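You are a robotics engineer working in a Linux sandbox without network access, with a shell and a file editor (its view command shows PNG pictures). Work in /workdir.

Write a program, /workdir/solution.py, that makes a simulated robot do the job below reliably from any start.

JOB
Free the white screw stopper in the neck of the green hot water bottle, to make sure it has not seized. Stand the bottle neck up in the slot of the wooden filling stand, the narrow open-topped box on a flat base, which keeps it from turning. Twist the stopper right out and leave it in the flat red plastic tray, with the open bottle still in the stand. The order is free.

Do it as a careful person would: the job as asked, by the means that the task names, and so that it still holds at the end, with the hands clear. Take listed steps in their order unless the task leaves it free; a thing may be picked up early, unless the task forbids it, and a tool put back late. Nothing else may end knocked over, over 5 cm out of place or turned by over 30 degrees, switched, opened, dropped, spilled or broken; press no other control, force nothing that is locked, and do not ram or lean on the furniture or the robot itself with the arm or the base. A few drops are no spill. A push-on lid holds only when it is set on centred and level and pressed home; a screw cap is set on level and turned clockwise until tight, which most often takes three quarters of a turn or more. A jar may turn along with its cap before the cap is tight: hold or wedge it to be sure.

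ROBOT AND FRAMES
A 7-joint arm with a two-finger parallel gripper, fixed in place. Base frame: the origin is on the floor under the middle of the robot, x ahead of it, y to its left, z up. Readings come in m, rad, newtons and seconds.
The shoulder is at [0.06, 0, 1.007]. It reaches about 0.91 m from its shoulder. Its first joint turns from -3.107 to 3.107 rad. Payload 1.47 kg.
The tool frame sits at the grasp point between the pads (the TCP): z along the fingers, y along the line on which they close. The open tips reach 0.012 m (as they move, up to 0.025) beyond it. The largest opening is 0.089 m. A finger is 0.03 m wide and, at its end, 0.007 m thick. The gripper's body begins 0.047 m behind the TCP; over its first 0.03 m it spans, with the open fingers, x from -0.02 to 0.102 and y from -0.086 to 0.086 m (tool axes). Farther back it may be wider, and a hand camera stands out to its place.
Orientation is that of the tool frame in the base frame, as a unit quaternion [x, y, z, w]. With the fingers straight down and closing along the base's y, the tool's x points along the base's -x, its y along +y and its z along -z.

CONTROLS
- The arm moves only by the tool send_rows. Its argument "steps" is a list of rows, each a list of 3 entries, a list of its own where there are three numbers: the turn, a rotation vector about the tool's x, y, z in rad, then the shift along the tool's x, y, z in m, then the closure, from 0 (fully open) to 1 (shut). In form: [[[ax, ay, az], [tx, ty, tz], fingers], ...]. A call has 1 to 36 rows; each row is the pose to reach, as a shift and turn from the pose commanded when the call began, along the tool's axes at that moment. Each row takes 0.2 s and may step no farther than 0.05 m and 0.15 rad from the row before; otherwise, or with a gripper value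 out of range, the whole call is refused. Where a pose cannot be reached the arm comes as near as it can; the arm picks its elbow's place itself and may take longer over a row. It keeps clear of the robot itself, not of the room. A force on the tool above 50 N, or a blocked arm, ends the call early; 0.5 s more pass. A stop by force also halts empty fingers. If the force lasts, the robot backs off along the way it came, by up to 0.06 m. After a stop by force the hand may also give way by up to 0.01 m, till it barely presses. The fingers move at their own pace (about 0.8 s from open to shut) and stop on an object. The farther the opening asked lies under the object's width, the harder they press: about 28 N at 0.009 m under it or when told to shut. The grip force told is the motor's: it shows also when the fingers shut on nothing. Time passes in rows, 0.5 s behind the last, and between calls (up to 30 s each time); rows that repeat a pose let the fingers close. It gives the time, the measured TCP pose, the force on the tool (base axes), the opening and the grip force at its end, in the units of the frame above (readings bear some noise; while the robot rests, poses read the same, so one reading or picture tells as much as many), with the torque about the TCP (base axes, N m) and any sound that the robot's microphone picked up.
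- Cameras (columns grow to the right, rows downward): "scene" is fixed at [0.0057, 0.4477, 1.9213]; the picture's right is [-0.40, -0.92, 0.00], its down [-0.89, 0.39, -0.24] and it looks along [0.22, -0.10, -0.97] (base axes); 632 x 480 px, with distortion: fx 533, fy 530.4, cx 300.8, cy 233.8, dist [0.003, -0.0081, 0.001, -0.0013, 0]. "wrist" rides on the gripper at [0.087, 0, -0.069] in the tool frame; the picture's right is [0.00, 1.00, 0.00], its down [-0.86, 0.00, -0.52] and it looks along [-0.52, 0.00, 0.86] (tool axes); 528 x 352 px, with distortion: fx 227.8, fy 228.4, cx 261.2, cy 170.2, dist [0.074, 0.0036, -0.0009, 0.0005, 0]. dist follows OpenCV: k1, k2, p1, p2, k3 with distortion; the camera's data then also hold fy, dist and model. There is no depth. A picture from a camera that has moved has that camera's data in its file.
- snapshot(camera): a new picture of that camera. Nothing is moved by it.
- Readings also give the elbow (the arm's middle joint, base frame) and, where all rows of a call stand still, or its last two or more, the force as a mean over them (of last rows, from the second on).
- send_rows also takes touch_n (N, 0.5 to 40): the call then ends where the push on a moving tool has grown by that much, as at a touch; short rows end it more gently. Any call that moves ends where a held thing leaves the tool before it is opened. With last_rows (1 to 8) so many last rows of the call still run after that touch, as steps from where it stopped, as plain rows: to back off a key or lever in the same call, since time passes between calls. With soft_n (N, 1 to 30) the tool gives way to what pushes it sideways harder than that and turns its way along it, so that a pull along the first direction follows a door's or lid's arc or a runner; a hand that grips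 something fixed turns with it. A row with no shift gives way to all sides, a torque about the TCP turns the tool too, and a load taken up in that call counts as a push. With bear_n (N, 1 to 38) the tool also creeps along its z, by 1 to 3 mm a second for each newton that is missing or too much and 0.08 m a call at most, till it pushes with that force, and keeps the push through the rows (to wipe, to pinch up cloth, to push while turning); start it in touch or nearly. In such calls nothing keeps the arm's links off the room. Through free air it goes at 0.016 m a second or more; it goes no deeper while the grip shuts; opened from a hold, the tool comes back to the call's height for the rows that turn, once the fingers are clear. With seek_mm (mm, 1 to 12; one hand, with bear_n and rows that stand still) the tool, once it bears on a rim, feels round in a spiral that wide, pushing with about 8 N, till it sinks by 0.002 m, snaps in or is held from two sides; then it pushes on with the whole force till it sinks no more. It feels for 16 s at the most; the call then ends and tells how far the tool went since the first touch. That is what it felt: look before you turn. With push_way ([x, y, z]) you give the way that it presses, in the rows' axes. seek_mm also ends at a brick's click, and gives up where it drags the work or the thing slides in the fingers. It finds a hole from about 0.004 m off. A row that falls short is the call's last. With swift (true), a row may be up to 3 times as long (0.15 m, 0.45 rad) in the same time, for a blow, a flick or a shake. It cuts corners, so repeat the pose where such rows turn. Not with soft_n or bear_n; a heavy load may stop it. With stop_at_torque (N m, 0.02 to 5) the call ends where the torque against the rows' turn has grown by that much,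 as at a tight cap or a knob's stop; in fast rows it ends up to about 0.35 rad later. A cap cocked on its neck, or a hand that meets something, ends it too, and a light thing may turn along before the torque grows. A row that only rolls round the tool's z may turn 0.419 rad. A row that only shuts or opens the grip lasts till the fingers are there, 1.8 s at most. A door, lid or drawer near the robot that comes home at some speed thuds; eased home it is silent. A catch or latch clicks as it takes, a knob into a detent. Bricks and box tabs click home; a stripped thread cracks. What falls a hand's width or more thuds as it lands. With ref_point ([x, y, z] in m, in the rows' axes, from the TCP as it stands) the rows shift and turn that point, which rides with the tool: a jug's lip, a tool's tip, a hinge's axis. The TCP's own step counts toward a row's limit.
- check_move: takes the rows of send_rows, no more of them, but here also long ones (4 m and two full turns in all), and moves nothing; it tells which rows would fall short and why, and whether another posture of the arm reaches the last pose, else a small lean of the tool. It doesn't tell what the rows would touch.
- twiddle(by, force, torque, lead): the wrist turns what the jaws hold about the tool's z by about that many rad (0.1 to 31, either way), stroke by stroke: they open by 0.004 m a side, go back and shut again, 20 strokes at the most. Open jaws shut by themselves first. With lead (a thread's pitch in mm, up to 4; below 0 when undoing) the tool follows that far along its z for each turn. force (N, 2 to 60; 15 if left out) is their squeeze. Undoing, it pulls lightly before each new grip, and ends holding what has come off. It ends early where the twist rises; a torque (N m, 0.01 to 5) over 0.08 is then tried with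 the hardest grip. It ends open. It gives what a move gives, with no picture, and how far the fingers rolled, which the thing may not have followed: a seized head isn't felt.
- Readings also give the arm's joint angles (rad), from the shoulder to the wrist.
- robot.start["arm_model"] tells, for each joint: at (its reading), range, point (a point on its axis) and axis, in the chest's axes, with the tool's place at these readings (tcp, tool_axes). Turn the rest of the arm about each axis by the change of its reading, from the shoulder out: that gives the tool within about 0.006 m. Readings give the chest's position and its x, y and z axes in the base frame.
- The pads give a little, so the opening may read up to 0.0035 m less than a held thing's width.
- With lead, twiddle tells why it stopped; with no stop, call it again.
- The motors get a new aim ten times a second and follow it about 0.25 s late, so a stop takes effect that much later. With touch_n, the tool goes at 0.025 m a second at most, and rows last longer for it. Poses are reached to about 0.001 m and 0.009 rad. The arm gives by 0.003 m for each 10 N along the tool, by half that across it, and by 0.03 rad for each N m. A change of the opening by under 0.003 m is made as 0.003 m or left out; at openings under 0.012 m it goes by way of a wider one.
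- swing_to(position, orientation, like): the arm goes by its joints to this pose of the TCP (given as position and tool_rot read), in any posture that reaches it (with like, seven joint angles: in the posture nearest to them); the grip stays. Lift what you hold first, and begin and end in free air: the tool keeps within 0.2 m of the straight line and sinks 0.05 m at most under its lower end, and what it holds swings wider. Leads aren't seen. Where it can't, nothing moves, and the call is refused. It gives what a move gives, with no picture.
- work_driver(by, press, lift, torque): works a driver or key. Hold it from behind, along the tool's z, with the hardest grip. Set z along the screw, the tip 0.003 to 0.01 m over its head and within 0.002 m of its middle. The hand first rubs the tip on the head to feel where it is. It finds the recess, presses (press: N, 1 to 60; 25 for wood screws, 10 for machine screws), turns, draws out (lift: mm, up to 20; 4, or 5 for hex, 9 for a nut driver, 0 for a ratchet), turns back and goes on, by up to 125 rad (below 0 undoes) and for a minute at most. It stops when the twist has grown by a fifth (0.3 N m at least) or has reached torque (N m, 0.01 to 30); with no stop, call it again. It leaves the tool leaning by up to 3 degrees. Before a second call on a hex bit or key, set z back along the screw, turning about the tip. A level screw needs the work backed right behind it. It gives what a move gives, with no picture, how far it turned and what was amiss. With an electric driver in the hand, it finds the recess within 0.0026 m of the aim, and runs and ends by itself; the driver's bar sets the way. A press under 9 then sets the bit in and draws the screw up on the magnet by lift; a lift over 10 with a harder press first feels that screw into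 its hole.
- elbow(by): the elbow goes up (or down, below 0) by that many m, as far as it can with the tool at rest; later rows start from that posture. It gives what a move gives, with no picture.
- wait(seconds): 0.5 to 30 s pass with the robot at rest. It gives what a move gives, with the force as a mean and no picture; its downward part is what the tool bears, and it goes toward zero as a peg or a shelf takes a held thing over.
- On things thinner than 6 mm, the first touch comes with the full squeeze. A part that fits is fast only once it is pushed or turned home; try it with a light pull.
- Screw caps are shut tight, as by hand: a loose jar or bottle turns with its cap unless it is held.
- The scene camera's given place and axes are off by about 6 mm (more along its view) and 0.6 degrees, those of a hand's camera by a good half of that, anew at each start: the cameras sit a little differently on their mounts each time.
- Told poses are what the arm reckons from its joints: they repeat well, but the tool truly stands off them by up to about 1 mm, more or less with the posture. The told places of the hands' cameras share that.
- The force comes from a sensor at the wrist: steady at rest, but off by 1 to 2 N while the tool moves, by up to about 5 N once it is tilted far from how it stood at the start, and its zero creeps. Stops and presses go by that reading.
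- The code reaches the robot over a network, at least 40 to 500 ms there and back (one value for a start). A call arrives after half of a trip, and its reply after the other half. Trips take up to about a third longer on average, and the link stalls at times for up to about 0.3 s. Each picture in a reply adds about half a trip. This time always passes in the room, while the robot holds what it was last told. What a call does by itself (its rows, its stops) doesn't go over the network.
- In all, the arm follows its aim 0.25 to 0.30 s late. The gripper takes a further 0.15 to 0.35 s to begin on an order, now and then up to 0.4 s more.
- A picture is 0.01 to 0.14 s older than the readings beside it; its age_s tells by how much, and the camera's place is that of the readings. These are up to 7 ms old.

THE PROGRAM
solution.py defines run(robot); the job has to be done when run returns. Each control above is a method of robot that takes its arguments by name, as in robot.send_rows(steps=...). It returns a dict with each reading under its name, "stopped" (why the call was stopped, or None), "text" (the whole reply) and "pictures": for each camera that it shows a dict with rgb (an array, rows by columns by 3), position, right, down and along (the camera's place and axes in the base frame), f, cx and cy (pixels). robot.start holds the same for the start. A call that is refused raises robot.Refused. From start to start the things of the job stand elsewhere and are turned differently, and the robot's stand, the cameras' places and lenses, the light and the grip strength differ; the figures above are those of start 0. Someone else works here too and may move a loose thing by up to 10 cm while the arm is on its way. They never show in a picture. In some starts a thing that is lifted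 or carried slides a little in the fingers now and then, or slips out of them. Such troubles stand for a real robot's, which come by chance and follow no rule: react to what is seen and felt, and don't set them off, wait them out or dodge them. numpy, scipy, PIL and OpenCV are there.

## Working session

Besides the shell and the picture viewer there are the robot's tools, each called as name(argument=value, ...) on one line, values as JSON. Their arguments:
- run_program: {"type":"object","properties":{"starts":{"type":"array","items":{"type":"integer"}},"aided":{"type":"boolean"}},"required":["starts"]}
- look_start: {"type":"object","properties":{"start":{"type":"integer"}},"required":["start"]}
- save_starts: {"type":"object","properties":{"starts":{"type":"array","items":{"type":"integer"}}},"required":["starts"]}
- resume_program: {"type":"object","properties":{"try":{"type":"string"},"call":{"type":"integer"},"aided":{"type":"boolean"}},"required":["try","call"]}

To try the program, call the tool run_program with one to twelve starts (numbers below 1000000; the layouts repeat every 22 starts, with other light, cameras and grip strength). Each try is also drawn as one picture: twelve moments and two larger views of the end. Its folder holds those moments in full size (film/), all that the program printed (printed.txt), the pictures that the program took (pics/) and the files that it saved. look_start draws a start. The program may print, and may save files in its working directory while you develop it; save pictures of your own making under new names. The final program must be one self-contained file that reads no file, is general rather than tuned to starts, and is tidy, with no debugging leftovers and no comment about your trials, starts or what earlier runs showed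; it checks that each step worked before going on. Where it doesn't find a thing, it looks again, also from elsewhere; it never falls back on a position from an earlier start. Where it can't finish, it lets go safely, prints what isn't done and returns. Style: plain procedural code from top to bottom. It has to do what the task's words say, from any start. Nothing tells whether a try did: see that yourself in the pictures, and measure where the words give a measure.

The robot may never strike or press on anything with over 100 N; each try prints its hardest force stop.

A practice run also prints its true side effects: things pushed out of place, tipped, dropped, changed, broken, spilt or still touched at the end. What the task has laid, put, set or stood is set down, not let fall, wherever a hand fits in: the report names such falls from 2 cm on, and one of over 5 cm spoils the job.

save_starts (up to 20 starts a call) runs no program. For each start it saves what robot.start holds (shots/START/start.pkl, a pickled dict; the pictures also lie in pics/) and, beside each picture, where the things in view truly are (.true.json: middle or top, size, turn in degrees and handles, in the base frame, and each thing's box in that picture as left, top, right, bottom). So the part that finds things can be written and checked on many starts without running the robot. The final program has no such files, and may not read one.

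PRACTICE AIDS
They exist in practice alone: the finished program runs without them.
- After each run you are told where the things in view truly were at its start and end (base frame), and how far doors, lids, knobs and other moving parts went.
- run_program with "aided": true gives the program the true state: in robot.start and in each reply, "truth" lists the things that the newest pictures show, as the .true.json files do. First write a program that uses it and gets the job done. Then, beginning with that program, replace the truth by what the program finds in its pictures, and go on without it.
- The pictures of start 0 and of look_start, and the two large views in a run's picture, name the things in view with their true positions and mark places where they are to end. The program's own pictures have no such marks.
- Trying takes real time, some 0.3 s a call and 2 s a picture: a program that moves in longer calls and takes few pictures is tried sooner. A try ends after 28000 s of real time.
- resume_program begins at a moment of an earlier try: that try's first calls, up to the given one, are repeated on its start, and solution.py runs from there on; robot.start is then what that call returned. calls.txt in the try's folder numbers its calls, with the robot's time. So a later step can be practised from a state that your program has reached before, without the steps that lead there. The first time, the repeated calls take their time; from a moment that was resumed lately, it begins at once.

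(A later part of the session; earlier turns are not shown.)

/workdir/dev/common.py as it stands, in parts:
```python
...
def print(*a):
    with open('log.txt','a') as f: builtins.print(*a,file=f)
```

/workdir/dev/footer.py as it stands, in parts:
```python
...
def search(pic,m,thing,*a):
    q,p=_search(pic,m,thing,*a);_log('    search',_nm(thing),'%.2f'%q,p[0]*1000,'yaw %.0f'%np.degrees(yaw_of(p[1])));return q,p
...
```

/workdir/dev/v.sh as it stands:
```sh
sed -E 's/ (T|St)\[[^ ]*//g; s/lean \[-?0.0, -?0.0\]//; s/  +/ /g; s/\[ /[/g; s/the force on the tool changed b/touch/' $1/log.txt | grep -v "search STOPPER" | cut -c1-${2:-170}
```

```bash
cd /workdir && sh dev/v.sh runs/009_start3 150 | head -120
```

```text
1 snap scene places<find_tray B[127,559,878]y168t0 S[127,559,1011]y168t0
 search TRAY 0.89 [577.8 279.8 740. ] yaw 136
 fit TRAY 1 0.81 [576.5 281.2 740. ] yaw 135.1 
2 snap scene places<find_stand B[127,559,878]y168t0 S[127,559,1011]y168t0
 search STAND 0.85 [368.4 437.5 868. ] yaw 136
 fit STAND 1 0.95 [369.4 437.5 868. ] yaw 135.4 
3 swing_over<hover t 9.1 [397.7 408.9 1135.9] F [-0.1 -0.4 -0.5] w 0.0888 j3,7 -0.031 1.761 B[127,559,878]y168t0 S[127,559,1011]y168t0
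4 snap wrist measure<find_stand B[127,559,878]y168t0 S[127,559,1011]y168t0
 search STAND 0.67 [366.2 434.3 868. ] yaw 136
 fit STAND 1 0.91 [365. 435.2 859.5] yaw 134.9 
5 swing_over<hover t 14.8 [398.1 409.1 1135.7] F [-0.8 -0.1 1.2] w 0.0888 j3,7 0.072 -1.812 B[127,559,878]y168t0 S[127,559,1011]y168t0
6 snap wrist measure<find_stand B[127,559,878]y168t0 S[127,559,1011]y168t0
 search STAND 0.75 [366.1 444.1 868. ] yaw 136
 fit STAND 1 0.87 [365.9 444.2 861. ] yaw 134.8 
 fit STAND 2 0.89 [366.8 438.4 868. ] yaw 134.8 [-2.5 2.2 -7.7 -1.6 -2.6 0.4]
 fit STAND 1 0.87 [366.8 438.4 868. ] yaw 134.8 
7 snap scene places<stand_bottle B[127,559,878]y168t0 S[127,559,1011]y168t0
 search BOTTLE 0.55 [129.7 556. 1036. ] yaw 176
 fit BOTTLE 1 0.98 [128.2 557.3 1036. ] yaw 167.3 
8 swing_over<hover t 18.6 [156. 552. 1136.3] F [-0.4 0.2 1.7] w 0.0888 j3,7 -0.007 -1.798 B[127,559,878]y168t0 S[127,559,1011]y168t0
9 snap wrist take_neck<stand_bottle B[127,559,878]y168t0 S[127,559,1011]y168t0
 search BOTTLE 0.72 [126.4 558.3 1036. ] yaw 168
 fit BOTTLE 1 0.95 [126.5 558.4 1036.1] yaw 166.4 
10 travel<take_neck t 21.0 [129.2 556.6 1077.2] F [-0.2 -0.1 2.1] w 0.0888 j3,7 0.019 -1.871 B[127,559,878]y168t0 S[127,559,1011]y168t0
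11 snap wrist take_neck<stand_bottle B[127,559,878]y168t0 S[127,559,1011]y168t0
 search BOTTLE 0.60 [125.8 558.4 1036.1] yaw 168
 fit BOTTLE 1 0.76 [126.8 558.1 1039. ] yaw 167.4 
12 travel<take_neck t 25.6 [129.8 556.8 1004.8] F [-0.3 0. 1.7] w 0.0888 j3,7 0.038 -1.991 B[127,559,878]y168t0 S[127,559,1011]y168t0
13 snap wrist take_neck<stand_bottle B[127,559,878]y168t0 S[127,559,1011]y168t0
 search BOTTLE 0.58 [126.8 558.1 1039. ] yaw 164
 fit BOTTLE 1 0.89 [127. 558.2 1039. ] yaw 167.4 
14 travel<take_neck t 27.9 [129.9 556.8 1005. ] F [-0.1 0. 1.4] w 0.0888 j3,7 0.038 -1.991 B[127,559,878]y168t0 S[127,559,1011]y168t0
15 fingers<take_neck t 30.5 [129.9 556.9 1005.1] F [-0.1 0.2 1.7] w 0.0557 j3,7 0.038 -1.991 B[127,558,878]y168t0 S[127,558,1011]y168t0
16 rise<stand_bottle t 33.2 [130. 557.2 1174.2] F [0. -0.1 -1.6] w 0.0557 j3,7 0.016 -1.698 B[127,558,1047]y168t0 S[127,558,1180]y168t0
17 travel<recheck_stand t 38.7 [177.4 629.9 1175.1] F [-2.1 0.6 -4.3] w 0.0557 j3,7 0.307 1.058 B[180,632,1048]y45t0 S[179,632,1181]y45t0
18 snap wrist recheck_stand<stand_bottle B[180,632,1048]y45t0 S[180,632,1181]y45t0
 search STAND 0.57 [368.6 432.9 868. ] yaw 136
 fit STAND 1 0.94 [367.4 434.2 868. ] yaw 134.9 
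19 travel<lower_into_slot t 43.8 [367.4 438.6 1174.3] F [-0.9 0.2 -1.7] w 0.0557 j3,7 -0.518 -1.752 B[365,441,1047]y135t0 S[365,441,1181]y135t0
20 snap wrist held_bottle<lower_into_slot B[365,442,1047]y135t0 S[365,441,1181]y135t0
 fit BOTTLE 1 0.93 [364.3 439.6 1208.7] yaw 134.7 lean [-0.19, -0.31] 
21 lower_into_slot<stand_bottle t 46.1 [368.6 436.7 1161.6] F [-0.7 0.2 -1.7] w 0.0557 j3,7 -0.515 -1.778 B[367,440,1034]y135t0 S[366,439,1168]y135t0
22 snap wrist held_bottle<lower_into_slot B[367,440,1035]y135t0 S[366,439,1168]y135t0
 fit BOTTLE 1 0.93 [365.9 437.8 1195.9] yaw 134.7 lean [-0.18, -0.35] 
23 rise<lower_into_slot t 53.3 [368.3 436.2 1023. ] F [-1.4 0.7 -0.4] w 0.0557 j3,7 -0.456 -2.011 stopped in row 16: touch B[366,439,896]y135t0 S[366,
24 snap wrist held_bottle<lower_into_slot B[366,439,896]y135t0 S[366,439,1029]y135t0
 fit BOTTLE 1 0.91 [365.9 437.6 1057.2] yaw 134.7 lean [0.12, -0.04] 
25 fingers<stand_bottle t 55.8 [368.5 436.2 1023. ] F [-0.9 0.3 1.1] w 0.0888 j3,7 -0.456 -2.011 B[365,439,896]y135t0 S[365,439,1029]y135t0
26 rise<stand_bottle t 58.7 [368.5 436.3 1113.1] F [-0.6 0.4 1.6] w 0.0888 j3,7 -0.438 -1.852 B[365,439,896]y135t0 S[365,439,1029]y135t0
27 snap wrist bottle_in_slot<stand_bottle B[365,439,896]y135t0 S[365,439,1029]y135t0
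 search MOUTH 0.80 [365.3 437.7 1054. ] yaw 136
 fit MOUTH 1 0.93 [365.2 437.9 1056.9] yaw 134.8 
28 rise<hover t 60.8 [368.6 436.5 1136.1] F [-0.5 0.3 1.2] w 0.0888 j3,7 -0.435 -1.812 B[365,439,896]y135t0 S[365,439,1029]y135t0
29 swing_over<hover t 62.8 [367. 439. 1136.1] F [-0.4 0.6 -0.2] w 0.0888 j3,7 0.04 -1.386 B[365,439,896]y135t0 S[365,439,1029]y135t0
30 snap wrist measure<unscrew B[365,439,896]y135t0 S[365,439,1029]y135t0
 search MOUTH 0.57 [363.5 439.1 1054. ] yaw 136
 fit MOUTH 1 0.78 [362.8 440. 1056.1] yaw 135.0 
31 swing_over<hover t 68.0 [366.9 438.5 1136.2] F [0.3 0.2 0.2] w 0.0888 j3,7 0.01 1.751 B[365,439,896]y135t0 S[365,439,1029]y135t0
32 snap wrist measure<unscrew B[365,439,896]y135t0 S[365,439,1029]y135t0
 search MOUTH 0.62 [365.4 437.7 1054. ] yaw 132
 fit MOUTH 1 0.82 [366. 436.6 1056.1] yaw 134.7 
 fit MOUTH 2 0.80 [364.4 438.3 1054. ] yaw 134.8 [-2.5 3.6 -5.8 1.2 -2.6 -0.1]
 fit MOUTH 1 0.82 [364.6 438.1 1054.1] yaw 134.5 
33 swing_over<hover t 69.8 [366.8 438.5 1136.1] F [0.1 0.1 0.2] w 0.0888 j3,7 0.01 1.749 B[365,439,896]y135t0 S[365,439,1029]y135t0
34 fingers<unscrew t 72.5 [366.8 438.5 1136.1] F [0.2 0.1 0.2] w 0.0168 j3,7 0.01 1.749 B[365,439,896]y135t0 S[365,439,1029]y135t0
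35 snap wrist unscrew B[365,439,896]y135t0 S[365,439,1029]y135t0
 search MOUTH 0.56 [364.8 438.4 1054. ] yaw 132
 fit MOUTH 1 0.89 [364.6 438.1 1054. ] yaw 134.4 
 fit STOPPER 1 1.00 [364.8 438. 1055.4] yaw 134.2 
36 travel<unscrew t 75.0 [364.3 438. 1093.3] F [0. 0. 0.6] w 0.0168 j3,7 0.016 1.761 B[365,439,896]y135t0 S[365,439,1029]y135t0
37 unscrew t 77.2 [364.5 438.1 1063.6] F [-0.2 0.2 0.3] w 0.0168 j3,7 0.017 1.761 B[365,439,896]y135t0 S[365,439,1029]y135t0
38 upward_force<unscrew t 78.6 [364.6 438.2 1063.8] F [-0.1 0.1 0.3] w 0.0168 j3,7 0.017 1.761 B[365,439,896]y135t0 S[365,439,1029]y135t0
39 fingers<unscrew t 80.4 [364.6 438.2 1063.7] F [0. 0. 0.3] w 0.0059 j3,7 0.017 1.768 B[365,438,896]y134t0 S[365,438,1029]y134t0
40 rise<unscrew t 87.7 [364.9 438.6 1066.1] F [0.3 0.5 0.4] w 0.0059 j3,7 0.393 -2.45 B[365,439,896]y138t0 S[365,439,1032]y19t0
41 rise<unscrew t 89.4 [365.1 438.2 1071.4] F [-0.1 0. -2.9] w 0.0059 j3,7 0.393 -2.45 B[365,439,901]y138t0 S[365,438,1037]y19t0
42 upward_force<unscrew t 90.8 [365.2 438.2 1072.1] F [-0.1 0.1 -2.9] w 0.0059 j3,7 0.393 -2.45 B[365,439,902]y138t0 S[365,439,1038]y19t0
43 rise<unscrew t 92.4 [364.8 438.5 1066.3] F [0. 0.2 -1.6] w 0.0059 j3,7 0.394 -2.45 B[365,439,896]y138t0 S[365,439,1032]y19t0
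44 fingers<unscrew t 94.3 [364.8 438.5 1066.4] F [-0. 0.1 -0. ] w 0.0168 j3,7 0.394 -2.45 B[365,440,896]y138t0 S[365,440,1032]y19t0
45 rise<unscrew t 96.3 [364.9 438.2 1135.2] F [-0.3 0.1 0. ] w 0.0168 j3,7 0.405 -2.44 B[365,440,896]y138t0 S[365,440,1032]y19t0
46 swing_over<hover t 102.1 [366.7 438.7 1135.8] F [0.1 -0.1 0.2] w 0.0168 j3,7 0.049 1.765 B[365,440,896]y138t0 S[365,440,1032]y19t0
47 fingers<unscrew t 103.6 [366.6 438.7 1135.8] F [-0. -0. 0.2] w 0.0168 j3,7 0.049 1.765 B[365,440,896]y138t0 S[365,440,1032]y19t0
48 snap wrist unscrew B[365,440,896]y138t0 S[365,440,1032]y19t0
 search MOUTH 0.55 [364.8 439.7 1054. ] yaw 136
 fit MOUTH 1 0.90 [364.6 439.3 1054.1] yaw 137.3 
 fit STOPPER 1 0.96 [364.8 439.1 1058. ] yaw 18.7 
49 travel<unscrew t 107.5 [365.6 439. 1095.7] F [0.1 0. 0.4] w 0.0168 j3,7 0.157 0.66 B[365,440,896]y138t0 S[365,440,1032]y19t0
50 unscrew t 109.7 [365. 438.6 1066.3] F [-0.2 -0.2 0.4] w 0.0168 j3,7 0.159 0.661 B[365,440,896]y138t0 S[365,440,1032]y19t0
51 upward_force<unscrew t 111.1 [365. 438.7 1066.5] F [-0.1 -0.1 0.4] w 0.0168 j3,7 0.159 0.661 B[365,440,896]y138t0 S[365,440,1032]y19t0
52 fingers<unscrew t 112.9 [364.9 438.8 1066.4] F [-0.4 0.3 0.3] w 0.0059 j3,7 0.159 0.66 B[365,439,896]y138t0 S[365,439,1032]y19t0
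53 rise<unscrew t 118.6 [364.8 438.8 1068.2] F [0.4 -0.3 0.3] w 0.0059 j3,7 0.36 -2.471 B[364,438,896]y137t0 S[364,438,1034]y-160t0
54 rise<unscrew t 120.2 [364.5 438.8 1074.6] F [0.1 -0.2 0.1] w 0.0059 j3,7 0.361 -2.47 B[364,438,896]y137t0 S[364,438,1040]y-160t0
55 upward_force<unscrew t 121.6 [364.6 438.8 1074.5] F [-0. -0.1 0. ] w 0.0059 j3,7 0.361 -2.47 B[364,438,896]y137t0 S[364,438,1040]y-160t0
56 rise<unscrew t 124.3 [364.8 438.8 1139.1] F [-0.3 -0.1 0.1] w 0.0059 j3,7 0.372 -2.461 B[364,438,896]y137t0 S[364,438,1105]y-160t0
57 travel<set_in_tray t 132.1 [576.1 281. 1108.6] F [0. -0.1 0.4] w 0.0059 j3,7 -0.18 1.096 B[364,438,896]y137t0 S[577,281,1072]y-37t0
58 snap wrist set_in_tray B[364,438,896]y137t0 S[576,281,1072]y-37t0
 search TRAY 0.80 [572.6 281.2 740. ] yaw 136
 fit TRAY 1 1.00 [573.5 280.9 740.1] yaw 134.7 
59 set_in_tray t 135.4 [572.2 280.4 919.1] F [-0.1 0.1 0.4] w 0.0059 j3,7 -0.227 1.07 B[364,438,896]y137t0 S[573,280,883]y-37t0
60 snap wrist set_in_tray B[364,438,896]y137t0 S[573,280,883]y-37t0
 search TRAY 0.35 [564.8 287.4 740.1] yaw 136
61 set_in_tray t 138.6 [573.4 279.8 809.9] F [0. -0.2 0.4] w 0.0059 j3,7 -0.197 1.044 B[364,438,896]y137t0 S[574,280,774]y-37t0
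62 rise<set_in_tray t 141.1 [573.4 280.3 789.3] F [0.1 -0.1 0.9] w 0.0059 j3,7 -0.188 1.04 stopped in row 9: touchy B[364,438,896]y137t0 S[574,280,753
63 fingers<set_in_tray t 143.2 [573.5 280.4 789.3] F [0.1 0. 0.6] w 0.0347 j3,7 -0.188 1.04 B[364,438,896]y137t0 S[574,280,753]y-37t0
64 rise<set_in_tray t 146.1 [573.4 280.6 939.7] F [0.2 -0.1 0.4] w 0.0347 j3,7 -0.211 1.079 B[364,438,896]y137t0 S[574,280,753]y-37t0
65 snap wrist set_in_tray B[364,438,896]y137t0 S[574,280,753]y-37t0
```

View /workdir/runs/009_start3/film.png

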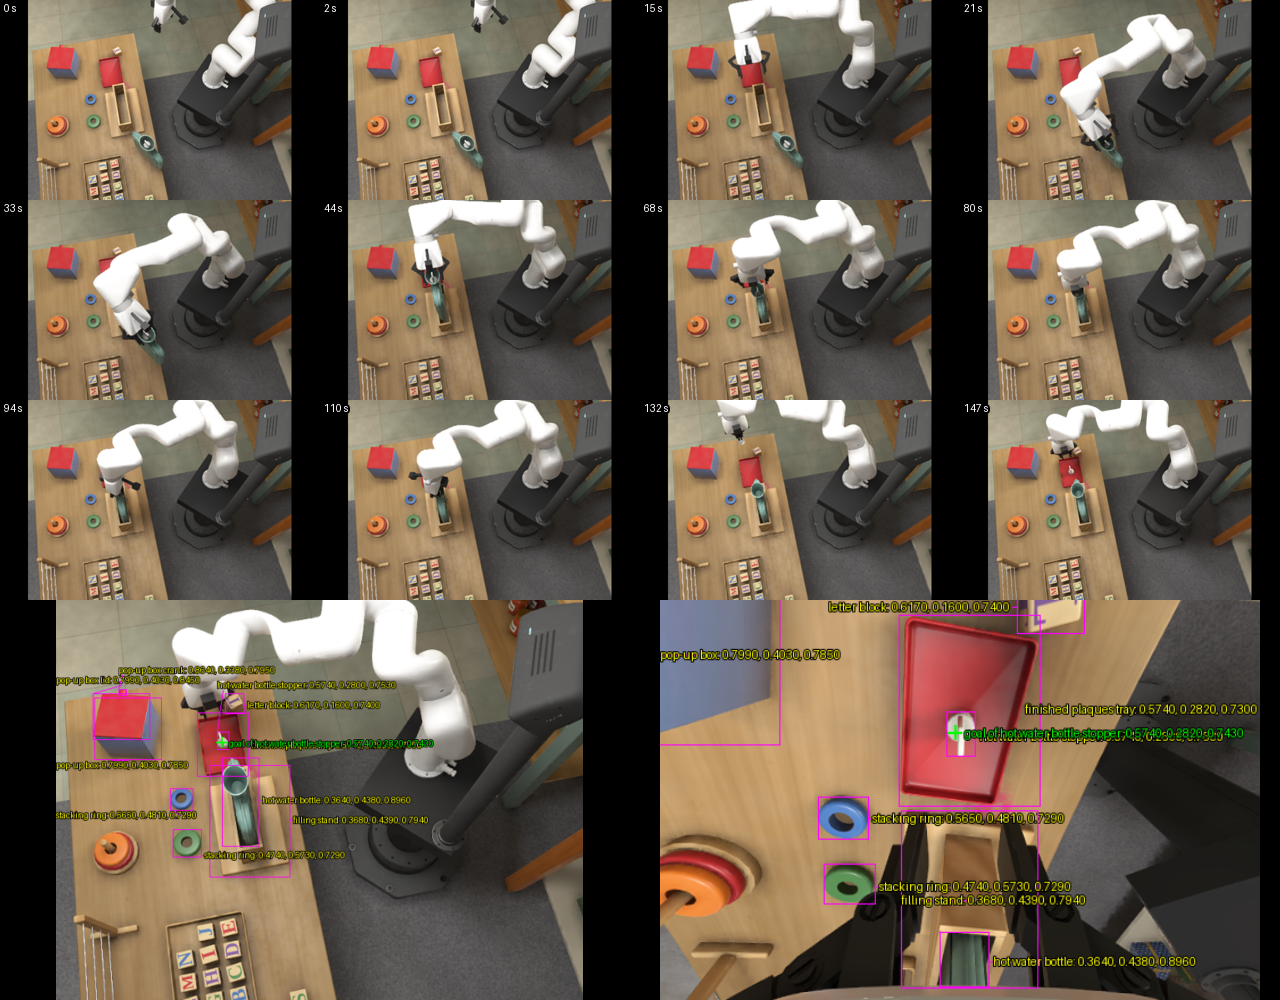

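run_program(starts=[12,13,14,15,16,17,18,19,22,23,24,25], aided=true)

```text
start 12: the program ran to its end; ended at 146 s after 71 calls; force stops 0; side effects: none; picture: runs/010_start12/film.png
truly, at the start (base frame, m): hot water bottle middle [0.075, 0.548, 0.878], turned 127.0 degrees; filling stand slot top [0.368, 0.368, 0.738], turned -45.0 degrees; hot water bottle stopper middle [0.075, 0.548, 1.011], turned 127.0 degrees; finished plaques tray middle [0.574, 0.212, 0.73], turned -45.0 degrees
truly, at the end (base frame, m): hot water bottle middle [0.364, 0.365, 0.896], turned 136.0 degrees; hot water bottle stopper middle [0.575, 0.211, 0.753], turned -36.0 degrees; finished plaques tray middle [0.574, 0.212, 0.73], turned -45.0 degrees; letter block middle [0.617, 0.089, 0.74], turned -26.0 degrees; pop-up box lid middle [0.799, 0.333, 0.845], turned to 0.2 degrees (shut 0.0, open 100.0); stacking ring middle [0.566, 0.41, 0.729], turned -45.0 degrees; pop-up box middle [0.799, 0.333, 0.785], turned -60.0 degrees; filling stand middle [0.368, 0.368, 0.794], turned -45.0 degrees; stacking ring middle [0.474, 0.502, 0.729], turned -45.0 degrees
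truly, parts that move: pop-up box lid turns from 0 (shut) to 100 (open) degrees: 0.2 at the start, 0.2 to 0.2 on the way, 0.2 at the end

start 13: the program ran to its end; ended at 150 s after 71 calls; force stops 0; side effects: none; picture: runs/010_start13/film.png
truly, at the start (base frame, m): hot water bottle middle [0.047, 0.535, 0.878], turned -38.0 degrees; filling stand slot top [0.332, 0.403, 0.738], turned -45.0 degrees; hot water bottle stopper middle [0.047, 0.535, 1.011], turned -38.0 degrees; finished plaques tray middle [0.538, 0.247, 0.73], turned -45.0 degrees; filling stand middle [0.332, 0.403, 0.794], turned -45.0 degrees
truly, at the end (base frame, m): hot water bottle middle [0.331, 0.405, 0.896], turned -42.0 degrees; hot water bottle stopper middle [0.539, 0.249, 0.753], turned 146.0 degrees; finished plaques tray middle [0.538, 0.247, 0.73], turned -45.0 degrees; letter block middle [0.581, 0.125, 0.74], turned -26.0 degrees; pop-up box lid middle [0.764, 0.368, 0.845], turned to 0.2 degrees (shut 0.0, open 100.0); stacking ring middle [0.53, 0.446, 0.729], turned -45.0 degrees; pop-up box middle [0.764, 0.368, 0.785], turned -60.0 degrees; filling stand middle [0.332, 0.403, 0.794], turned -45.0 degrees; stacking ring middle [0.438, 0.538, 0.729], turned -45.0 degrees
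truly, parts that move: pop-up box lid turns from 0 (shut) to 100 (open) degrees: 0.2 at the start, 0.2 to 0.2 on the way, 0.2 at the end

start 14: the program ran to its end; ended at 130 s after 65 calls; force stops 0; side effects: none; picture: runs/010_start14/film.png
truly, at the start (base frame, m): hot water bottle middle [0.12, 0.491, 0.878], turned -70.0 degrees; filling stand slot top [0.368, 0.368, 0.738], turned -45.0 degrees; hot water bottle stopper middle [0.12, 0.491, 1.011], turned -70.0 degrees; finished plaques tray middle [0.574, 0.211, 0.73], turned -45.0 degrees
truly, at the end (base frame, m): hot water bottle middle [0.371, 0.365, 0.896], turned -42.0 degrees; hot water bottle stopper middle [0.574, 0.211, 0.753], turned 143.0 degrees; finished plaques tray middle [0.574, 0.211, 0.73], turned -45.0 degrees; letter block middle [0.617, 0.089, 0.74], turned -26.0 degrees; pop-up box lid middle [0.799, 0.332, 0.845], turned to 0.2 degrees (shut 0.0, open 100.0); stacking ring middle [0.566, 0.41, 0.729], turned -45.0 degrees; pop-up box middle [0.799, 0.332, 0.785], turned -60.0 degrees; filling stand middle [0.368, 0.368, 0.794], turned -45.0 degrees; stacking ring middle [0.474, 0.502, 0.729], turned -45.0 degrees
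truly, parts that move: pop-up box lid turns from 0 (shut) to 100 (open) degrees: 0.2 at the start, 0.2 to 0.2 on the way, 0.2 at the end

start 15: the program ran to its end; ended at 138 s after 67 calls; force stops 0; side effects: none; picture: runs/010_start15/film.png
truly, at the start (base frame, m): hot water bottle middle [0.126, 0.501, 0.878], turned 104.0 degrees; hot water bottle stopper middle [0.126, 0.501, 1.011], turned 104.0 degrees; finished plaques tray middle [0.609, 0.176, 0.73], turned -45.0 degrees
truly, at the end (base frame, m): hot water bottle middle [0.403, 0.33, 0.896], turned 138.0 degrees; hot water bottle stopper middle [0.61, 0.174, 0.753], turned -40.0 degrees; finished plaques tray middle [0.609, 0.176, 0.73], turned -45.0 degrees; letter block middle [0.652, 0.054, 0.74], turned -26.0 degrees; pop-up box lid middle [0.834, 0.297, 0.845], turned to 0.2 degrees (shut 0.0, open 100.0); stacking ring middle [0.601, 0.375, 0.729], turned -45.0 degrees; pop-up box middle [0.834, 0.297, 0.785], turned -60.0 degrees; filling stand middle [0.403, 0.332, 0.794], turned -45.0 degrees; pop-up box crank middle [0.9, 0.232, 0.795], turned to 0.5 degrees (shut 0.0, open 360.0); stacking ring middle [0.509, 0.467, 0.729], turned -45.0 degrees
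truly, parts that move: pop-up box lid turns from 0 (shut) to 100 (open) degrees: 0.2 at the start, 0.2 to 0.2 on the way, 0.2 at the end; pop-up box crank turns from 0 (shut) to 360 (open) degrees: 0.5 at the start, 0.5 to 0.5 on the way, 0.5 at the end

start 16: the program ran to its end; ended at 139 s after 67 calls; force stops 0; side effects: none; picture: runs/010_start16/film.png
truly, at the start (base frame, m): hot water bottle middle [0.05, 0.656, 0.878], turned -55.0 degrees; filling stand slot top [0.332, 0.474, 0.738], turned -45.0 degrees; hot water bottle stopper middle [0.05, 0.656, 1.011], turned -55.0 degrees; finished plaques tray middle [0.538, 0.318, 0.73], turned -45.0 degrees
truly, at the end (base frame, m): hot water bottle middle [0.334, 0.479, 0.896], turned -44.0 degrees; hot water bottle stopper middle [0.539, 0.321, 0.753], turned 144.0 degrees; finished plaques tray middle [0.538, 0.318, 0.73], turned -45.0 degrees; letter block middle [0.581, 0.195, 0.74], turned -26.0 degrees; pop-up box lid middle [0.763, 0.439, 0.845], turned to 0.2 degrees (shut 0.0, open 100.0); stacking ring middle [0.53, 0.516, 0.729], turned -45.0 degrees; pop-up box middle [0.764, 0.439, 0.785], turned -60.0 degrees; filling stand middle [0.332, 0.474, 0.794], turned -45.0 degrees; pop-up box crank middle [0.829, 0.373, 0.795], turned to 0.5 degrees (shut 0.0, open 360.0); stacking ring middle [0.438, 0.608, 0.729], turned -45.0 degrees
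truly, parts that move: pop-up box lid turns from 0 (shut) to 100 (open) degrees: 0.2 at the start, 0.2 to 0.2 on the way, 0.2 at the end; pop-up box crank turns from 0 (shut) to 360 (open) degrees: 0.5 at the start, 0.5 to 0.5 on the way, 0.5 at the end

start 17: the program ran to its end; ended at 135 s after 69 calls; force stops 0; side effects: none; picture: runs/010_start17/film.png
truly, at the start (base frame, m): hot water bottle middle [0.194, 0.561, 0.878], turned -35.0 degrees; filling stand slot top [0.403, 0.403, 0.738], turned -45.0 degrees; hot water bottle stopper middle [0.194, 0.561, 1.011], turned -35.0 degrees; finished plaques tray middle [0.609, 0.247, 0.73], turned -45.0 degrees
truly, at the end (base frame, m): hot water bottle middle [0.403, 0.405, 0.896], turned -42.0 degrees; hot water bottle stopper middle [0.611, 0.247, 0.753], turned 141.0 degrees; finished plaques tray middle [0.609, 0.247, 0.73], turned -45.0 degrees; letter block middle [0.652, 0.125, 0.74], turned -26.0 degrees; pop-up box lid middle [0.834, 0.368, 0.845], turned to 0.2 degrees (shut 0.0, open 100.0); stacking ring middle [0.601, 0.446, 0.729], turned -45.0 degrees; pop-up box middle [0.834, 0.368, 0.785], turned -60.0 degrees; filling stand middle [0.403, 0.403, 0.794], turned -45.0 degrees; pop-up box crank middle [0.9, 0.303, 0.795], turned to 0.5 degrees (shut 0.0, open 360.0); stacking ring middle [0.509, 0.538, 0.729], turned -45.0 degrees
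truly, parts that move: pop-up box lid turns from 0 (shut) to 100 (open) degrees: 0.2 at the start, 0.2 to 0.2 on the way, 0.2 at the end; pop-up box crank turns from 0 (shut) to 360 (open) degrees: 0.5 at the start, 0.5 to 0.5 on the way, 0.5 at the end

start 18: the program ran to its end; ended at 135 s after 65 calls; force stops 0; side effects: none; picture: runs/010_start18/film.png
truly, at the start (base frame, m): hot water bottle middle [0.131, 0.581, 0.878], turned 112.0 degrees; filling stand slot top [0.403, 0.403, 0.738], turned -45.0 degrees; hot water bottle stopper middle [0.131, 0.581, 1.011], turned 112.0 degrees; finished plaques tray middle [0.609, 0.247, 0.73], turned -45.0 degrees
truly, at the end (base frame, m): hot water bottle middle [0.404, 0.405, 0.896], turned 137.0 degrees; hot water bottle stopper middle [0.611, 0.248, 0.753], turned -37.0 degrees; finished plaques tray middle [0.609, 0.247, 0.73], turned -45.0 degrees; letter block middle [0.652, 0.124, 0.74], turned -26.0 degrees; pop-up box lid middle [0.834, 0.368, 0.845], turned to 0.2 degrees (shut 0.0, open 100.0); stacking ring middle [0.601, 0.445, 0.729], turned -45.0 degrees; pop-up box middle [0.834, 0.368, 0.785], turned -60.0 degrees; filling stand middle [0.403, 0.403, 0.794], turned -45.0 degrees; pop-up box crank middle [0.9, 0.302, 0.795], turned to 0.5 degrees (shut 0.0, open 360.0); stacking ring middle [0.509, 0.537, 0.729], turned -45.0 degrees
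truly, parts that move: pop-up box lid turns from 0 (shut) to 100 (open) degrees: 0.2 at the start, 0.2 to 0.2 on the way, 0.2 at the end; pop-up box crank turns from 0 (shut) to 360 (open) degrees: 0.5 at the start, 0.5 to 0.5 on the way, 0.5 at the end

start 19: the program ran to its end; ended at 134 s after 67 calls; force stops 0; side effects: none; picture: runs/010_start19/film.png
truly, at the start (base frame, m): hot water bottle middle [0.069, 0.575, 0.878], turned 47.0 degrees; filling stand slot top [0.332, 0.403, 0.738], turned -45.0 degrees; hot water bottle stopper middle [0.069, 0.575, 1.011], turned 47.0 degrees; finished plaques tray middle [0.538, 0.247, 0.73], turned -45.0 degrees
truly, at the end (base frame, m): hot water bottle middle [0.331, 0.402, 0.896], turned 137.0 degrees; hot water bottle stopper middle [0.539, 0.244, 0.753], turned -40.0 degrees; finished plaques tray middle [0.538, 0.247, 0.73], turned -45.0 degrees; letter block middle [0.581, 0.124, 0.74], turned -26.0 degrees; pop-up box lid middle [0.764, 0.368, 0.845], turned to 0.2 degrees (shut 0.0, open 100.0); stacking ring middle [0.53, 0.445, 0.729], turned -45.0 degrees; pop-up box middle [0.764, 0.368, 0.785], turned -60.0 degrees; filling stand middle [0.332, 0.403, 0.794], turned -45.0 degrees; pop-up box crank middle [0.829, 0.302, 0.795], turned to 0.5 degrees (shut 0.0, open 360.0); stacking ring middle [0.438, 0.537, 0.729], turned -45.0 degrees
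truly, parts that move: pop-up box lid turns from 0 (shut) to 100 (open) degrees: 0.2 at the start, 0.2 to 0.2 on the way, 0.2 at the end; pop-up box crank turns from 0 (shut) to 360 (open) degrees: 0.5 at the start, 0.5 to 0.5 on the way, 0.5 at the end

start 22: the program ran to its end; ended at 137 s after 65 calls; force stops 0; side effects: none; picture: runs/010_start22/film.png
truly, at the start (base frame, m): hot water bottle middle [0.082, 0.564, 0.878], turned -88.0 degrees; filling stand slot top [0.368, 0.368, 0.738], turned -45.0 degrees; hot water bottle stopper middle [0.082, 0.564, 1.011], turned -88.0 degrees; finished plaques tray middle [0.574, 0.211, 0.73], turned -45.0 degrees; filling stand middle [0.368, 0.368, 0.794], turned -45.0 degrees
truly, at the end (base frame, m): hot water bottle middle [0.366, 0.369, 0.896], turned -42.0 degrees; hot water bottle stopper middle [0.575, 0.21, 0.753], turned 144.0 degrees; finished plaques tray middle [0.574, 0.211, 0.73], turned -45.0 degrees; letter block middle [0.617, 0.089, 0.74], turned -26.0 degrees; pop-up box lid middle [0.799, 0.332, 0.845], turned to 0.2 degrees (shut 0.0, open 100.0); stacking ring middle [0.566, 0.41, 0.729], turned -45.0 degrees; pop-up box middle [0.799, 0.332, 0.785], turned -60.0 degrees; filling stand middle [0.368, 0.368, 0.794], turned -45.0 degrees; stacking ring middle [0.474, 0.502, 0.729], turned -45.0 degrees
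truly, parts that move: pop-up box lid turns from 0 (shut) to 100 (open) degrees: 0.2 at the start, 0.2 to 0.2 on the way, 0.2 at the end

start 23: the program ran to its end; ended at 133 s after 65 calls; force stops 0; side effects: none; picture: runs/010_start23/film.png
truly, at the start (base frame, m): hot water bottle middle [0.158, 0.587, 0.878], turned 137.0 degrees; filling stand slot top [0.403, 0.403, 0.738], turned -45.0 degrees; hot water bottle stopper middle [0.158, 0.587, 1.011], turned 137.0 degrees; finished plaques tray middle [0.609, 0.247, 0.73], turned -45.0 degrees
truly, at the end (base frame, m): hot water bottle middle [0.403, 0.405, 0.896], turned 138.0 degrees; hot water bottle stopper middle [0.61, 0.248, 0.753], turned -37.0 degrees; finished plaques tray middle [0.609, 0.247, 0.73], turned -45.0 degrees; letter block middle [0.652, 0.125, 0.74], turned -26.0 degrees; pop-up box lid middle [0.834, 0.368, 0.845], turned to 0.2 degrees (shut 0.0, open 100.0); stacking ring middle [0.601, 0.446, 0.729], turned -45.0 degrees; pop-up box middle [0.834, 0.368, 0.785], turned -60.0 degrees; filling stand middle [0.403, 0.403, 0.794], turned -45.0 degrees; stacking ring middle [0.509, 0.538, 0.729], turned -45.0 degrees
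truly, parts that move: pop-up box lid turns from 0 (shut) to 100 (open) degrees: 0.2 at the start, 0.2 to 0.2 on the way, 0.2 at the end

start 24: the program ran to its end; ended at 137 s after 67 calls; force stops 0; side effects: none; picture: runs/010_start24/film.png
truly, at the start (base frame, m): hot water bottle middle [0.161, 0.62, 0.878], turned 121.0 degrees; filling stand slot top [0.368, 0.438, 0.738], turned -45.0 degrees; hot water bottle stopper middle [0.161, 0.62, 1.011], turned 121.0 degrees; finished plaques tray middle [0.574, 0.282, 0.73], turned -45.0 degrees
truly, at the end (base frame, m): hot water bottle middle [0.366, 0.441, 0.896], turned 138.0 degrees; hot water bottle stopper middle [0.574, 0.284, 0.753], turned -38.0 degrees; finished plaques tray middle [0.574, 0.282, 0.73], turned -45.0 degrees; letter block middle [0.617, 0.16, 0.74], turned -26.0 degrees; pop-up box lid middle [0.799, 0.403, 0.845], turned to 0.2 degrees (shut 0.0, open 100.0); stacking ring middle [0.566, 0.481, 0.729], turned -45.0 degrees; pop-up box middle [0.799, 0.403, 0.785], turned -60.0 degrees; filling stand middle [0.368, 0.438, 0.794], turned -45.0 degrees; stacking ring middle [0.474, 0.573, 0.729], turned -45.0 degrees
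truly, parts that move: pop-up box lid turns from 0 (shut) to 100 (open) degrees: 0.2 at the start, 0.2 to 0.2 on the way, 0.2 at the end

start 25: the program ran to its end; ended at 181 s after 81 calls; force stops 0; side effects: none; picture: runs/010_start25/film.png
truly, at the start (base frame, m): hot water bottle middle [0.127, 0.559, 0.878], turned 168.0 degrees; filling stand slot top [0.368, 0.439, 0.738], turned -45.0 degrees; hot water bottle stopper middle [0.127, 0.559, 1.011], turned 168.0 degrees; finished plaques tray middle [0.573, 0.282, 0.73], turned -45.0 degrees
truly, at the end (base frame, m): hot water bottle middle [0.37, 0.434, 0.896], turned 138.0 degrees; hot water bottle stopper middle [0.574, 0.283, 0.753], turned -35.0 degrees; finished plaques tray middle [0.573, 0.282, 0.73], turned -45.0 degrees; letter block middle [0.617, 0.16, 0.74], turned -26.0 degrees; pop-up box lid middle [0.799, 0.403, 0.845], turned to 0.2 degrees (shut 0.0, open 100.0); stacking ring middle [0.565, 0.481, 0.729], turned -45.0 degrees; pop-up box middle [0.799, 0.403, 0.785], turned -60.0 degrees; filling stand middle [0.368, 0.438, 0.794], turned -45.0 degrees; stacking ring middle [0.474, 0.573, 0.729], turned -45.0 degrees
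truly, parts that move: pop-up box lid turns from 0 (shut) to 100 (open) degrees: 0.2 at the start, 0.2 to 0.2 on the way, 0.2 at the end
```

```bash
cd /workdir && sh dev/v.sh runs/010_start25 150 | grep -v "search" | sed -n '25,95p'
```

```text
15 fingers<take_neck t 33.4 [129.5 557.5 1005.3] F [-0.3 -0.4 -1.1] w 0.0554 j3,7 0.045 -1.995 B[127,559,878]y168t0 S[127,559,1011]y168t0
16 rise<stand_bottle t 36.2 [129.9 557.5 1174.4] F [-0.2 0. -4.3] w 0.0554 j3,7 0.03 -1.698 B[127,559,1047]y168t0 S[127,559,1181]y168t0
17 travel<recheck_stand t 41.8 [174.6 627.7 1174.7] F [1.4 0.7 -2.8] w 0.0531 j3,7 0.33 1.044 B[178,631,1049]y45t1 S[179,633,1182]y45t1
18 snap wrist recheck_stand<stand_bottle B[178,631,1049]y45t1 S[180,633,1182]y45t1
 fit STAND 1 0.99 [373.5 434. 868. ] yaw 135.4 
19 travel<lower_into_slot t 47.3 [373.3 434.2 1174.5] F [0.3 0.5 -4.3] w 0.0531 j3,7 -0.501 -1.763 B[371,438,1049]y135t1 S[369,439,1182]y135t1
20 snap wrist held_bottle<lower_into_slot B[371,438,1049]y135t1 S[369,439,1182]y135t1
 fit BOTTLE 1 0.45 [370.7 436.3 1208.1] yaw 126.8 lean [3.93, -3.29] 
 fit BOTTLE 1 0.93 [367.2 438.9 1210. ] yaw 135.1 lean [-0.99, 0.36] 
 fit BOTTLE 1 0.93 [367.2 438.9 1210. ] yaw 135.1 lean [-0.99, 0.36] 
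21 lower_into_slot<stand_bottle t 50.2 [379. 430.2 1160. ] F [0.3 0.5 -4.4] w 0.0531 j3,7 -0.499 -1.801 B[374,435,1035]y135t0 S[375,435,1168]y135t0
22 snap wrist held_bottle<lower_into_slot B[375,435,1035]y135t0 S[375,435,1168]y135t0
 fit BOTTLE 1 0.92 [373.6 435.1 1196.1] yaw 135.3 lean [-0.06, -0.1] 
23 lower_into_slot<stand_bottle t 52.7 [379. 430.3 1160.1] F [0.2 0.7 -4.1] w 0.0531 j3,7 -0.499 -1.801 B[374,435,1035]y135t0 S[375,435,1168]y135t0
24 snap wrist held_bottle<lower_into_slot B[374,435,1035]y135t0 S[375,435,1168]y135t0
 fit BOTTLE 1 0.90 [373.6 435.1 1196.1] yaw 135.4 lean [-0.08, -0.1] 
25 rise<lower_into_slot t 55.4 [378.9 429.8 1151. ] F [-0.2 0.6 -3.6] w 0.0531 j3,7 -0.492 -1.819 stopped in row 3: touchy B[375,434,1026]y135t0 S[375
26 snap wrist held_bottle<lower_into_slot B[375,434,1026]y135t0 S[375,435,1159]y135t0
 fit BOTTLE 1 0.92 [374.2 434.4 1186.9] yaw 135.4 lean [-0.22, 0.23] 
27 rise<lower_into_slot t 57.7 [378.9 430.3 1175.1] F [0.2 0.5 -4.2] w 0.0531 j3,7 -0.483 -1.772 B[375,435,1050]y135t0 S[375,435,1183]y135t0
28 snap wrist held_bottle<lower_into_slot B[375,435,1050]y135t0 S[375,435,1183]y135t0
 fit BOTTLE 1 0.90 [373.8 435. 1211. ] yaw 135.3 lean [-0.32, 0.16] 
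 fit BOTTLE 1 0.90 [373.8 435. 1211. ] yaw 135.3 lean [-0.32, 0.16] 
 fit BOTTLE 1 0.90 [373.8 435. 1211. ] yaw 135.3 lean [-0.32, 0.16] 
29 lower_into_slot<stand_bottle t 60.7 [379.4 430.7 1160. ] F [0.3 0.4 -4.4] w 0.0531 j3,7 -0.478 -1.799 B[375,435,1035]y135t0 S[375,436,1168]y135t0
30 snap wrist held_bottle<lower_into_slot B[375,435,1035]y135t0 S[375,436,1168]y135t0
 fit BOTTLE 1 0.90 [374.6 435.4 1195.8] yaw 135.2 lean [0.07, -0.01] 
 fit BOTTLE 1 0.90 [374.6 435.4 1195.8] yaw 135.2 lean [0.07, -0.01] 
 fit BOTTLE 1 0.90 [374.6 435.4 1195.8] yaw 135.2 lean [0.07, -0.01] 
31 lower_into_slot<stand_bottle t 63.6 [379.6 430.7 1159.9] F [0.3 0.5 -4. ] w 0.0531 j3,7 -0.478 -1.799 B[375,435,1035]y135t0 S[375,436,1168]y135t0
32 snap wrist held_bottle<lower_into_slot B[375,435,1035]y135t0 S[375,436,1168]y135t0
 fit BOTTLE 1 0.90 [374.7 435.4 1195.7] yaw 135.4 lean [0.11, 0.02] 
33 rise<lower_into_slot t 66.2 [379.1 430.6 1151. ] F [-0.2 1. -3.8] w 0.0531 j3,7 -0.471 -1.815 stopped in row 3: touchy B[375,435,1026]y135t0 S[375,
34 snap wrist held_bottle<lower_into_slot B[375,434,1026]y135t1 S[375,435,1159]y135t1
 fit BOTTLE 1 0.93 [374.3 435.3 1187.3] yaw 135.3 lean [-0.18, 0.33] 
35 rise<lower_into_slot t 68.6 [379.3 430.1 1174.9] F [0.1 0.7 -4.3] w 0.0531 j3,7 -0.466 -1.772 B[375,434,1050]y135t1 S[375,435,1183]y135t1
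36 snap wrist held_bottle<lower_into_slot B[375,434,1050]y135t1 S[375,435,1183]y135t1
 fit BOTTLE 1 0.91 [374.4 435.3 1211.1] yaw 135.4 lean [-0.13, 0.3] 
37 lower_into_slot<stand_bottle t 71.2 [376.5 427.5 1159.9] F [0.1 0.4 -4.3] w 0.0531 j3,7 -0.461 -1.801 B[371,432,1034]y135t1 S[372,432,1168]y135t1
38 snap wrist held_bottle<lower_into_slot B[371,432,1035]y135t1 S[372,433,1168]y135t1
 fit BOTTLE 1 0.91 [371.1 432.4 1196.2] yaw 135.4 lean [0.19, 0.09] 
39 rise<lower_into_slot t 78.9 [375.8 427.6 1021.7] F [0.1 0.9 -3.9] w 0.0531 j3,7 -0.407 -2.04 stopped in row 17: touch B[371,432,896]y135t1 S[372,43
40 snap wrist held_bottle<lower_into_slot B[371,432,896]y135t1 S[372,433,1030]y135t1
 fit BOTTLE 1 0.93 [370.9 432.3 1058. ] yaw 135.4 lean [0.29, 0.03] 
41 fingers<stand_bottle t 81.8 [375.8 427.7 1022. ] F [0.1 0.3 -1.8] w 0.0884 j3,7 -0.407 -2.039 B[370,431,896]y135t0 S[370,431,1029]y135t0
42 rise<stand_bottle t 84.9 [375.8 427.4 1111.6] F [0.1 0.3 -1.2] w 0.0884 j3,7 -0.389 -1.88 B[370,431,896]y135t0 S[370,431,1029]y135t0
43 snap wrist bottle_in_slot<stand_bottle B[370,431,896]y135t0 S[370,431,1029]y135t0
 fit MOUTH 1 1.00 [368.8 431.1 1057.1] yaw 135.5 
44 rise<hover t 87.3 [375.5 427.6 1136. ] F [0.1 0.3 -1.1] w 0.0884 j3,7 -0.384 -1.836 B[370,431,896]y135t0 S[370,431,1029]y135t0
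45 swing_over<hover t 89.6 [373.9 434.3 1136. ] F [-0.1 -0.2 -0.2] w 0.0884 j3,7 0.028 -1.41 B[370,431,896]y135t0 S[370,431,1029]y135t0
46 snap wrist measure<unscrew B[370,431,896]y135t0 S[370,431,1029]y135t0
 fit MOUTH 1 0.79 [367. 432.8 1055.8] yaw 135.8 
47 swing_over<hover t 95.3 [373.1 434.6 1136. ] F [0. 0. -0.1] w 0.0884 j3,7 -0.026 1.719 B[370,431,896]y135t0 S[370,431,1029]y135t0
48 snap wrist measure<unscrew B[370,431,896]y135t0 S[370,431,1029]y135t0
 fit MOUTH 1 0.79 [372.4 430.9 1055.8] yaw 135.2 
 fit MOUTH 2 0.80 [369.6 431.8 1054. ] yaw 135.2 [0.7 4. -1.8 3.5 -2.1 3.6]
 fit MOUTH 1 0.81 [370.1 431.7 1054.1] yaw 134.3 
49 swing_over<hover t 97.6 [373.2 434.6 1136.1] F [-0.2 -0.2 0.2] w 0.0884 j3,7 -0.026 1.719 B[370,431,896]y135t0 S[370,431,1029]y135t0
50 fingers<unscrew t 100.4 [373.2 434.6 1136.1] F [-0.1 -0.1 0.1] w 0.0168 j3,7 -0.026 1.719 B[370,431,896]y135t0 S[370,431,1029]y135t0
51 snap wrist unscrew B[370,431,896]y135t0 S[370,431,1029]y135t0
 fit MOUTH 1 0.82 [370.2 431.7 1054. ] yaw 134.4 
 fit STOPPER 1 1.00 [370.2 431.5 1055.5] yaw 134.8 
52 travel<unscrew t 103.3 [370.4 430.7 1093.7] F [-0.2 0.1 0.3] w 0.0168 j3,7 -0.023 1.738 B[370,431,896]y135t0 S[370,431,1029]y135t0
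53 unscrew t 105.7 [370.6 430.8 1063.4] F [0. 0. 0.] w 0.0168 j3,7 -0.019 1.738 B[370,431,896]y135t0 S[370,431,1029]y135t0
54 upward_force<unscrew t 107.3 [370.6 430.7 1063.4] F [-0.1 -0. 0.2] w 0.0168 j3,7 -0.019 1.738 B[370,431,896]y135t0 S[370,431,1029]y135t0
55 fingers<unscrew t 109.4 [370.5 430.7 1063.3] F [-0.2 -0.1 0.2] w 0.0059 j3,7 -0.019 1.737 B[370,432,896]y135t0 S[370,432,1029]y135t0
56 rise<unscrew t 116.8 [370.2 432.1 1066.6] F [-0.7 1.5 2.2] w 0.0059 j3,7 0.353 -2.45 B[371,434,896]y138t0 S[371,433,1032]y18t0
57 rise<unscrew t 118.7 [370.8 431.2 1070.7] F [-0.1 0. -3.1] w 0.0059 j3,7 0.351 -2.452 B[371,433,900]y137t0 S[372,432,1036]y17t0
58 upward_force<unscrew t 120.3 [370.7 431.4 1071. ] F [-0.2 0. -3.1] w 0.0059 j3,7 0.351 -2.45 B[371,433,901]y137t0 S[372,432,1036]y17t0
59 rise<unscrew t 122.3 [369.8 431.6 1066.5] F [-0.9 0.7 1.1] w 0.0059 j3,7 0.353 -2.45 B[371,433,896]y137t0 S[371,432,1032]y17t0
60 fingers<unscrew t 124.3 [370.3 431.1 1065.7] F [-0.4 0.4 0.7] w 0.0168 j3,7 0.353 -2.452 B[370,433,896]y137t0 S[370,433,1032]y17t0
```

```bash
cd /workdir && cat > dev/sm.py <<'E'
import sys,re,glob,numpy as np
# per-run summary: least scores/shares by thing, in-hand slide, moved things
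for d in sys.argv[1:]:
    L=open(d+'/log.txt').read().split('\n')
    sc={};sh={};B0=None;moved=0;rel=[];relS=[];pos=None;w=0;T=[];St=[]
    for l in L:
        m=re.match(r'\s+search (\w+) ([\d.]+)',l)
        if m and m[1]!='STOPPER': sc.setdefault(m[1],[]).append(float(m[2]))
        m=re.match(r'\s+fit (\w+) \d ([\d.]+)',l)
        if m: sh.setdefault(m[1],[]).append(float(m[2]))
        for key,lst in(('T',T),('St',St)):
            m=re.search(r' %s\[(-?\d+),(-?\d+),(-?\d+)\]'%key,l)
            if m: lst.append([int(x) for x in m.groups()])
        m=re.search(r' t [\d.]+ \[([^\]]+)\].* w ([\d.]+)',l)
        if m: pos=np.array(m[1].split(),float);w=float(m[2])
        m=re.search(r' B\[(-?\d+),(-?\d+),(-?\d+)\]',l)
        if m:
            b=np.array(m.groups(),float)
            if B0 is None: B0=b
            if b[2]<880: moved=max(moved,np.linalg.norm(b-B0))
        m=re.search(r' S\[(-?\d+),(-?\d+),(-?\d+)\]',l)
        if m and pos is not None:
            s=np.array(m.groups(),float)
            if 0.04<w<0.08: rel.append([np.hypot(*(s-pos)[:2]),(s-pos)[2]])
            if 0.003<w<0.01: relS.append([np.hypot(*(s-pos)[:2]),(s-pos)[2]])
    pt=lambda a: np.ptp(a,axis=0).round().astype(int).tolist() if len(a) else '-'
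    print(d.split('_')[-1],'score',{k[:2]:min(v) for k,v in sc.items()},'share',{k[:3]:min(v) for k,v in sh.items()},'Bmoved %.0f'%moved,'T',pt(T)[:2],'St',pt(St)[:2],'slideB',pt(rel),'slideS',pt(relS))
E
python3 dev/sm.py runs/010_* | tr -d "'"
```

```text
start12 score {TR: 0.37, ST: 0.57, BO: 0.48, MO: 0.58} share {TRA: 1.0, STA: 0.88, BOT: 0.85, MOU: 0.79, STO: 0.96} Bmoved 1 T [0, 0] St [0, 0] slideB [1, 1] slideS [1, 1]
start13 score {TR: 0.28, ST: 0.62, BO: 0.53, MO: 0.54} share {TRA: 1.0, STA: 0.77, BOT: 0.77, MOU: 0.78, STO: 1.0} Bmoved 1 T [0, 0] St [0, 0] slideB [1, 1] slideS [1, 10]
start14 score {TR: 0.32, ST: 0.55, BO: 0.21, MO: 0.55} share {TRA: 1.0, STA: 0.82, BOT: 0.55, MOU: 0.75, STO: 0.96} Bmoved 1 T [0, 0] St [0, 0] slideB [4, 2] slideS [1, 14]
start15 score {TR: 0.36, ST: 0.5, BO: 0.61, MO: 0.66} share {TRA: 1.0, STA: 0.88, BOT: 0.86, MOU: 0.8, STO: 0.62} Bmoved 1 T [0, 0] St [0, 1] slideB [1, 0] slideS [1, 1]
start16 score {TR: 0.29, ST: 0.64, BO: 0.59, MO: 0.57} share {TRA: 1.0, STA: 0.76, BOT: 0.84, MOU: 0.76, STO: 1.0} Bmoved 1 T [0, 0] St [0, 0] slideB [1, 1] slideS [2, 1]
start17 score {TR: 0.37, ST: 0.62, BO: 0.64, MO: 0.6} share {TRA: 1.0, STA: 0.81, BOT: 0.81, MOU: 0.8, STO: 0.96} Bmoved 1 T [0, 0] St [0, 0] slideB [1, 3] slideS [1, 16]
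start18 score {TR: 0.41, ST: 0.5, BO: 0.23, MO: 0.63} share {TRA: 1.0, STA: 0.83, BOT: 0.84, MOU: 0.8, STO: 0.58} Bmoved 1 T [0, 0] St [0, 0] slideB [1, 0] slideS [1, 1]
start19 score {TR: 0.3, ST: 0.61, BO: 0.2, MO: 0.51} share {TRA: 1.0, STA: 0.85, BOT: 0.88, MOU: 0.77, STO: 1.0} Bmoved 0 T [0, 0] St [0, 0] slideB [1, 1] slideS [1, 5]
start22 score {TR: 0.31, ST: 0.61, BO: 0.61, MO: 0.64} share {TRA: 1.0, STA: 0.87, BOT: 0.86, MOU: 0.82, STO: 0.92} Bmoved 0 T [0, 0] St [0, 0] slideB [1, 0] slideS [2, 1]
start23 score {TR: 0.35, ST: 0.59, BO: 0.23, MO: 0.55} share {TRA: 1.0, STA: 0.8, BOT: 0.79, MOU: 0.75, STO: 0.96} Bmoved 1 T [0, 0] St [0, 0] slideB [0, 0] slideS [1, 5]
start24 score {TR: 0.22, ST: 0.63, BO: 0.46, MO: 0.51} share {TRA: 1.0, STA: 0.77, BOT: 0.79, MOU: 0.76, STO: 1.0} Bmoved 0 T [0, 0] St [0, 0] slideB [1, 1] slideS [1, 2]
start25 score {TR: 0.34, ST: 0.64, BO: 0.22, MO: 0.54} share {TRA: 1.0, STA: 0.84, BOT: 0.45, MOU: 0.79, STO: 1.0} Bmoved 0 T [0, 0] St [0, 1] slideB [5, 3] slideS [1, 2]
```

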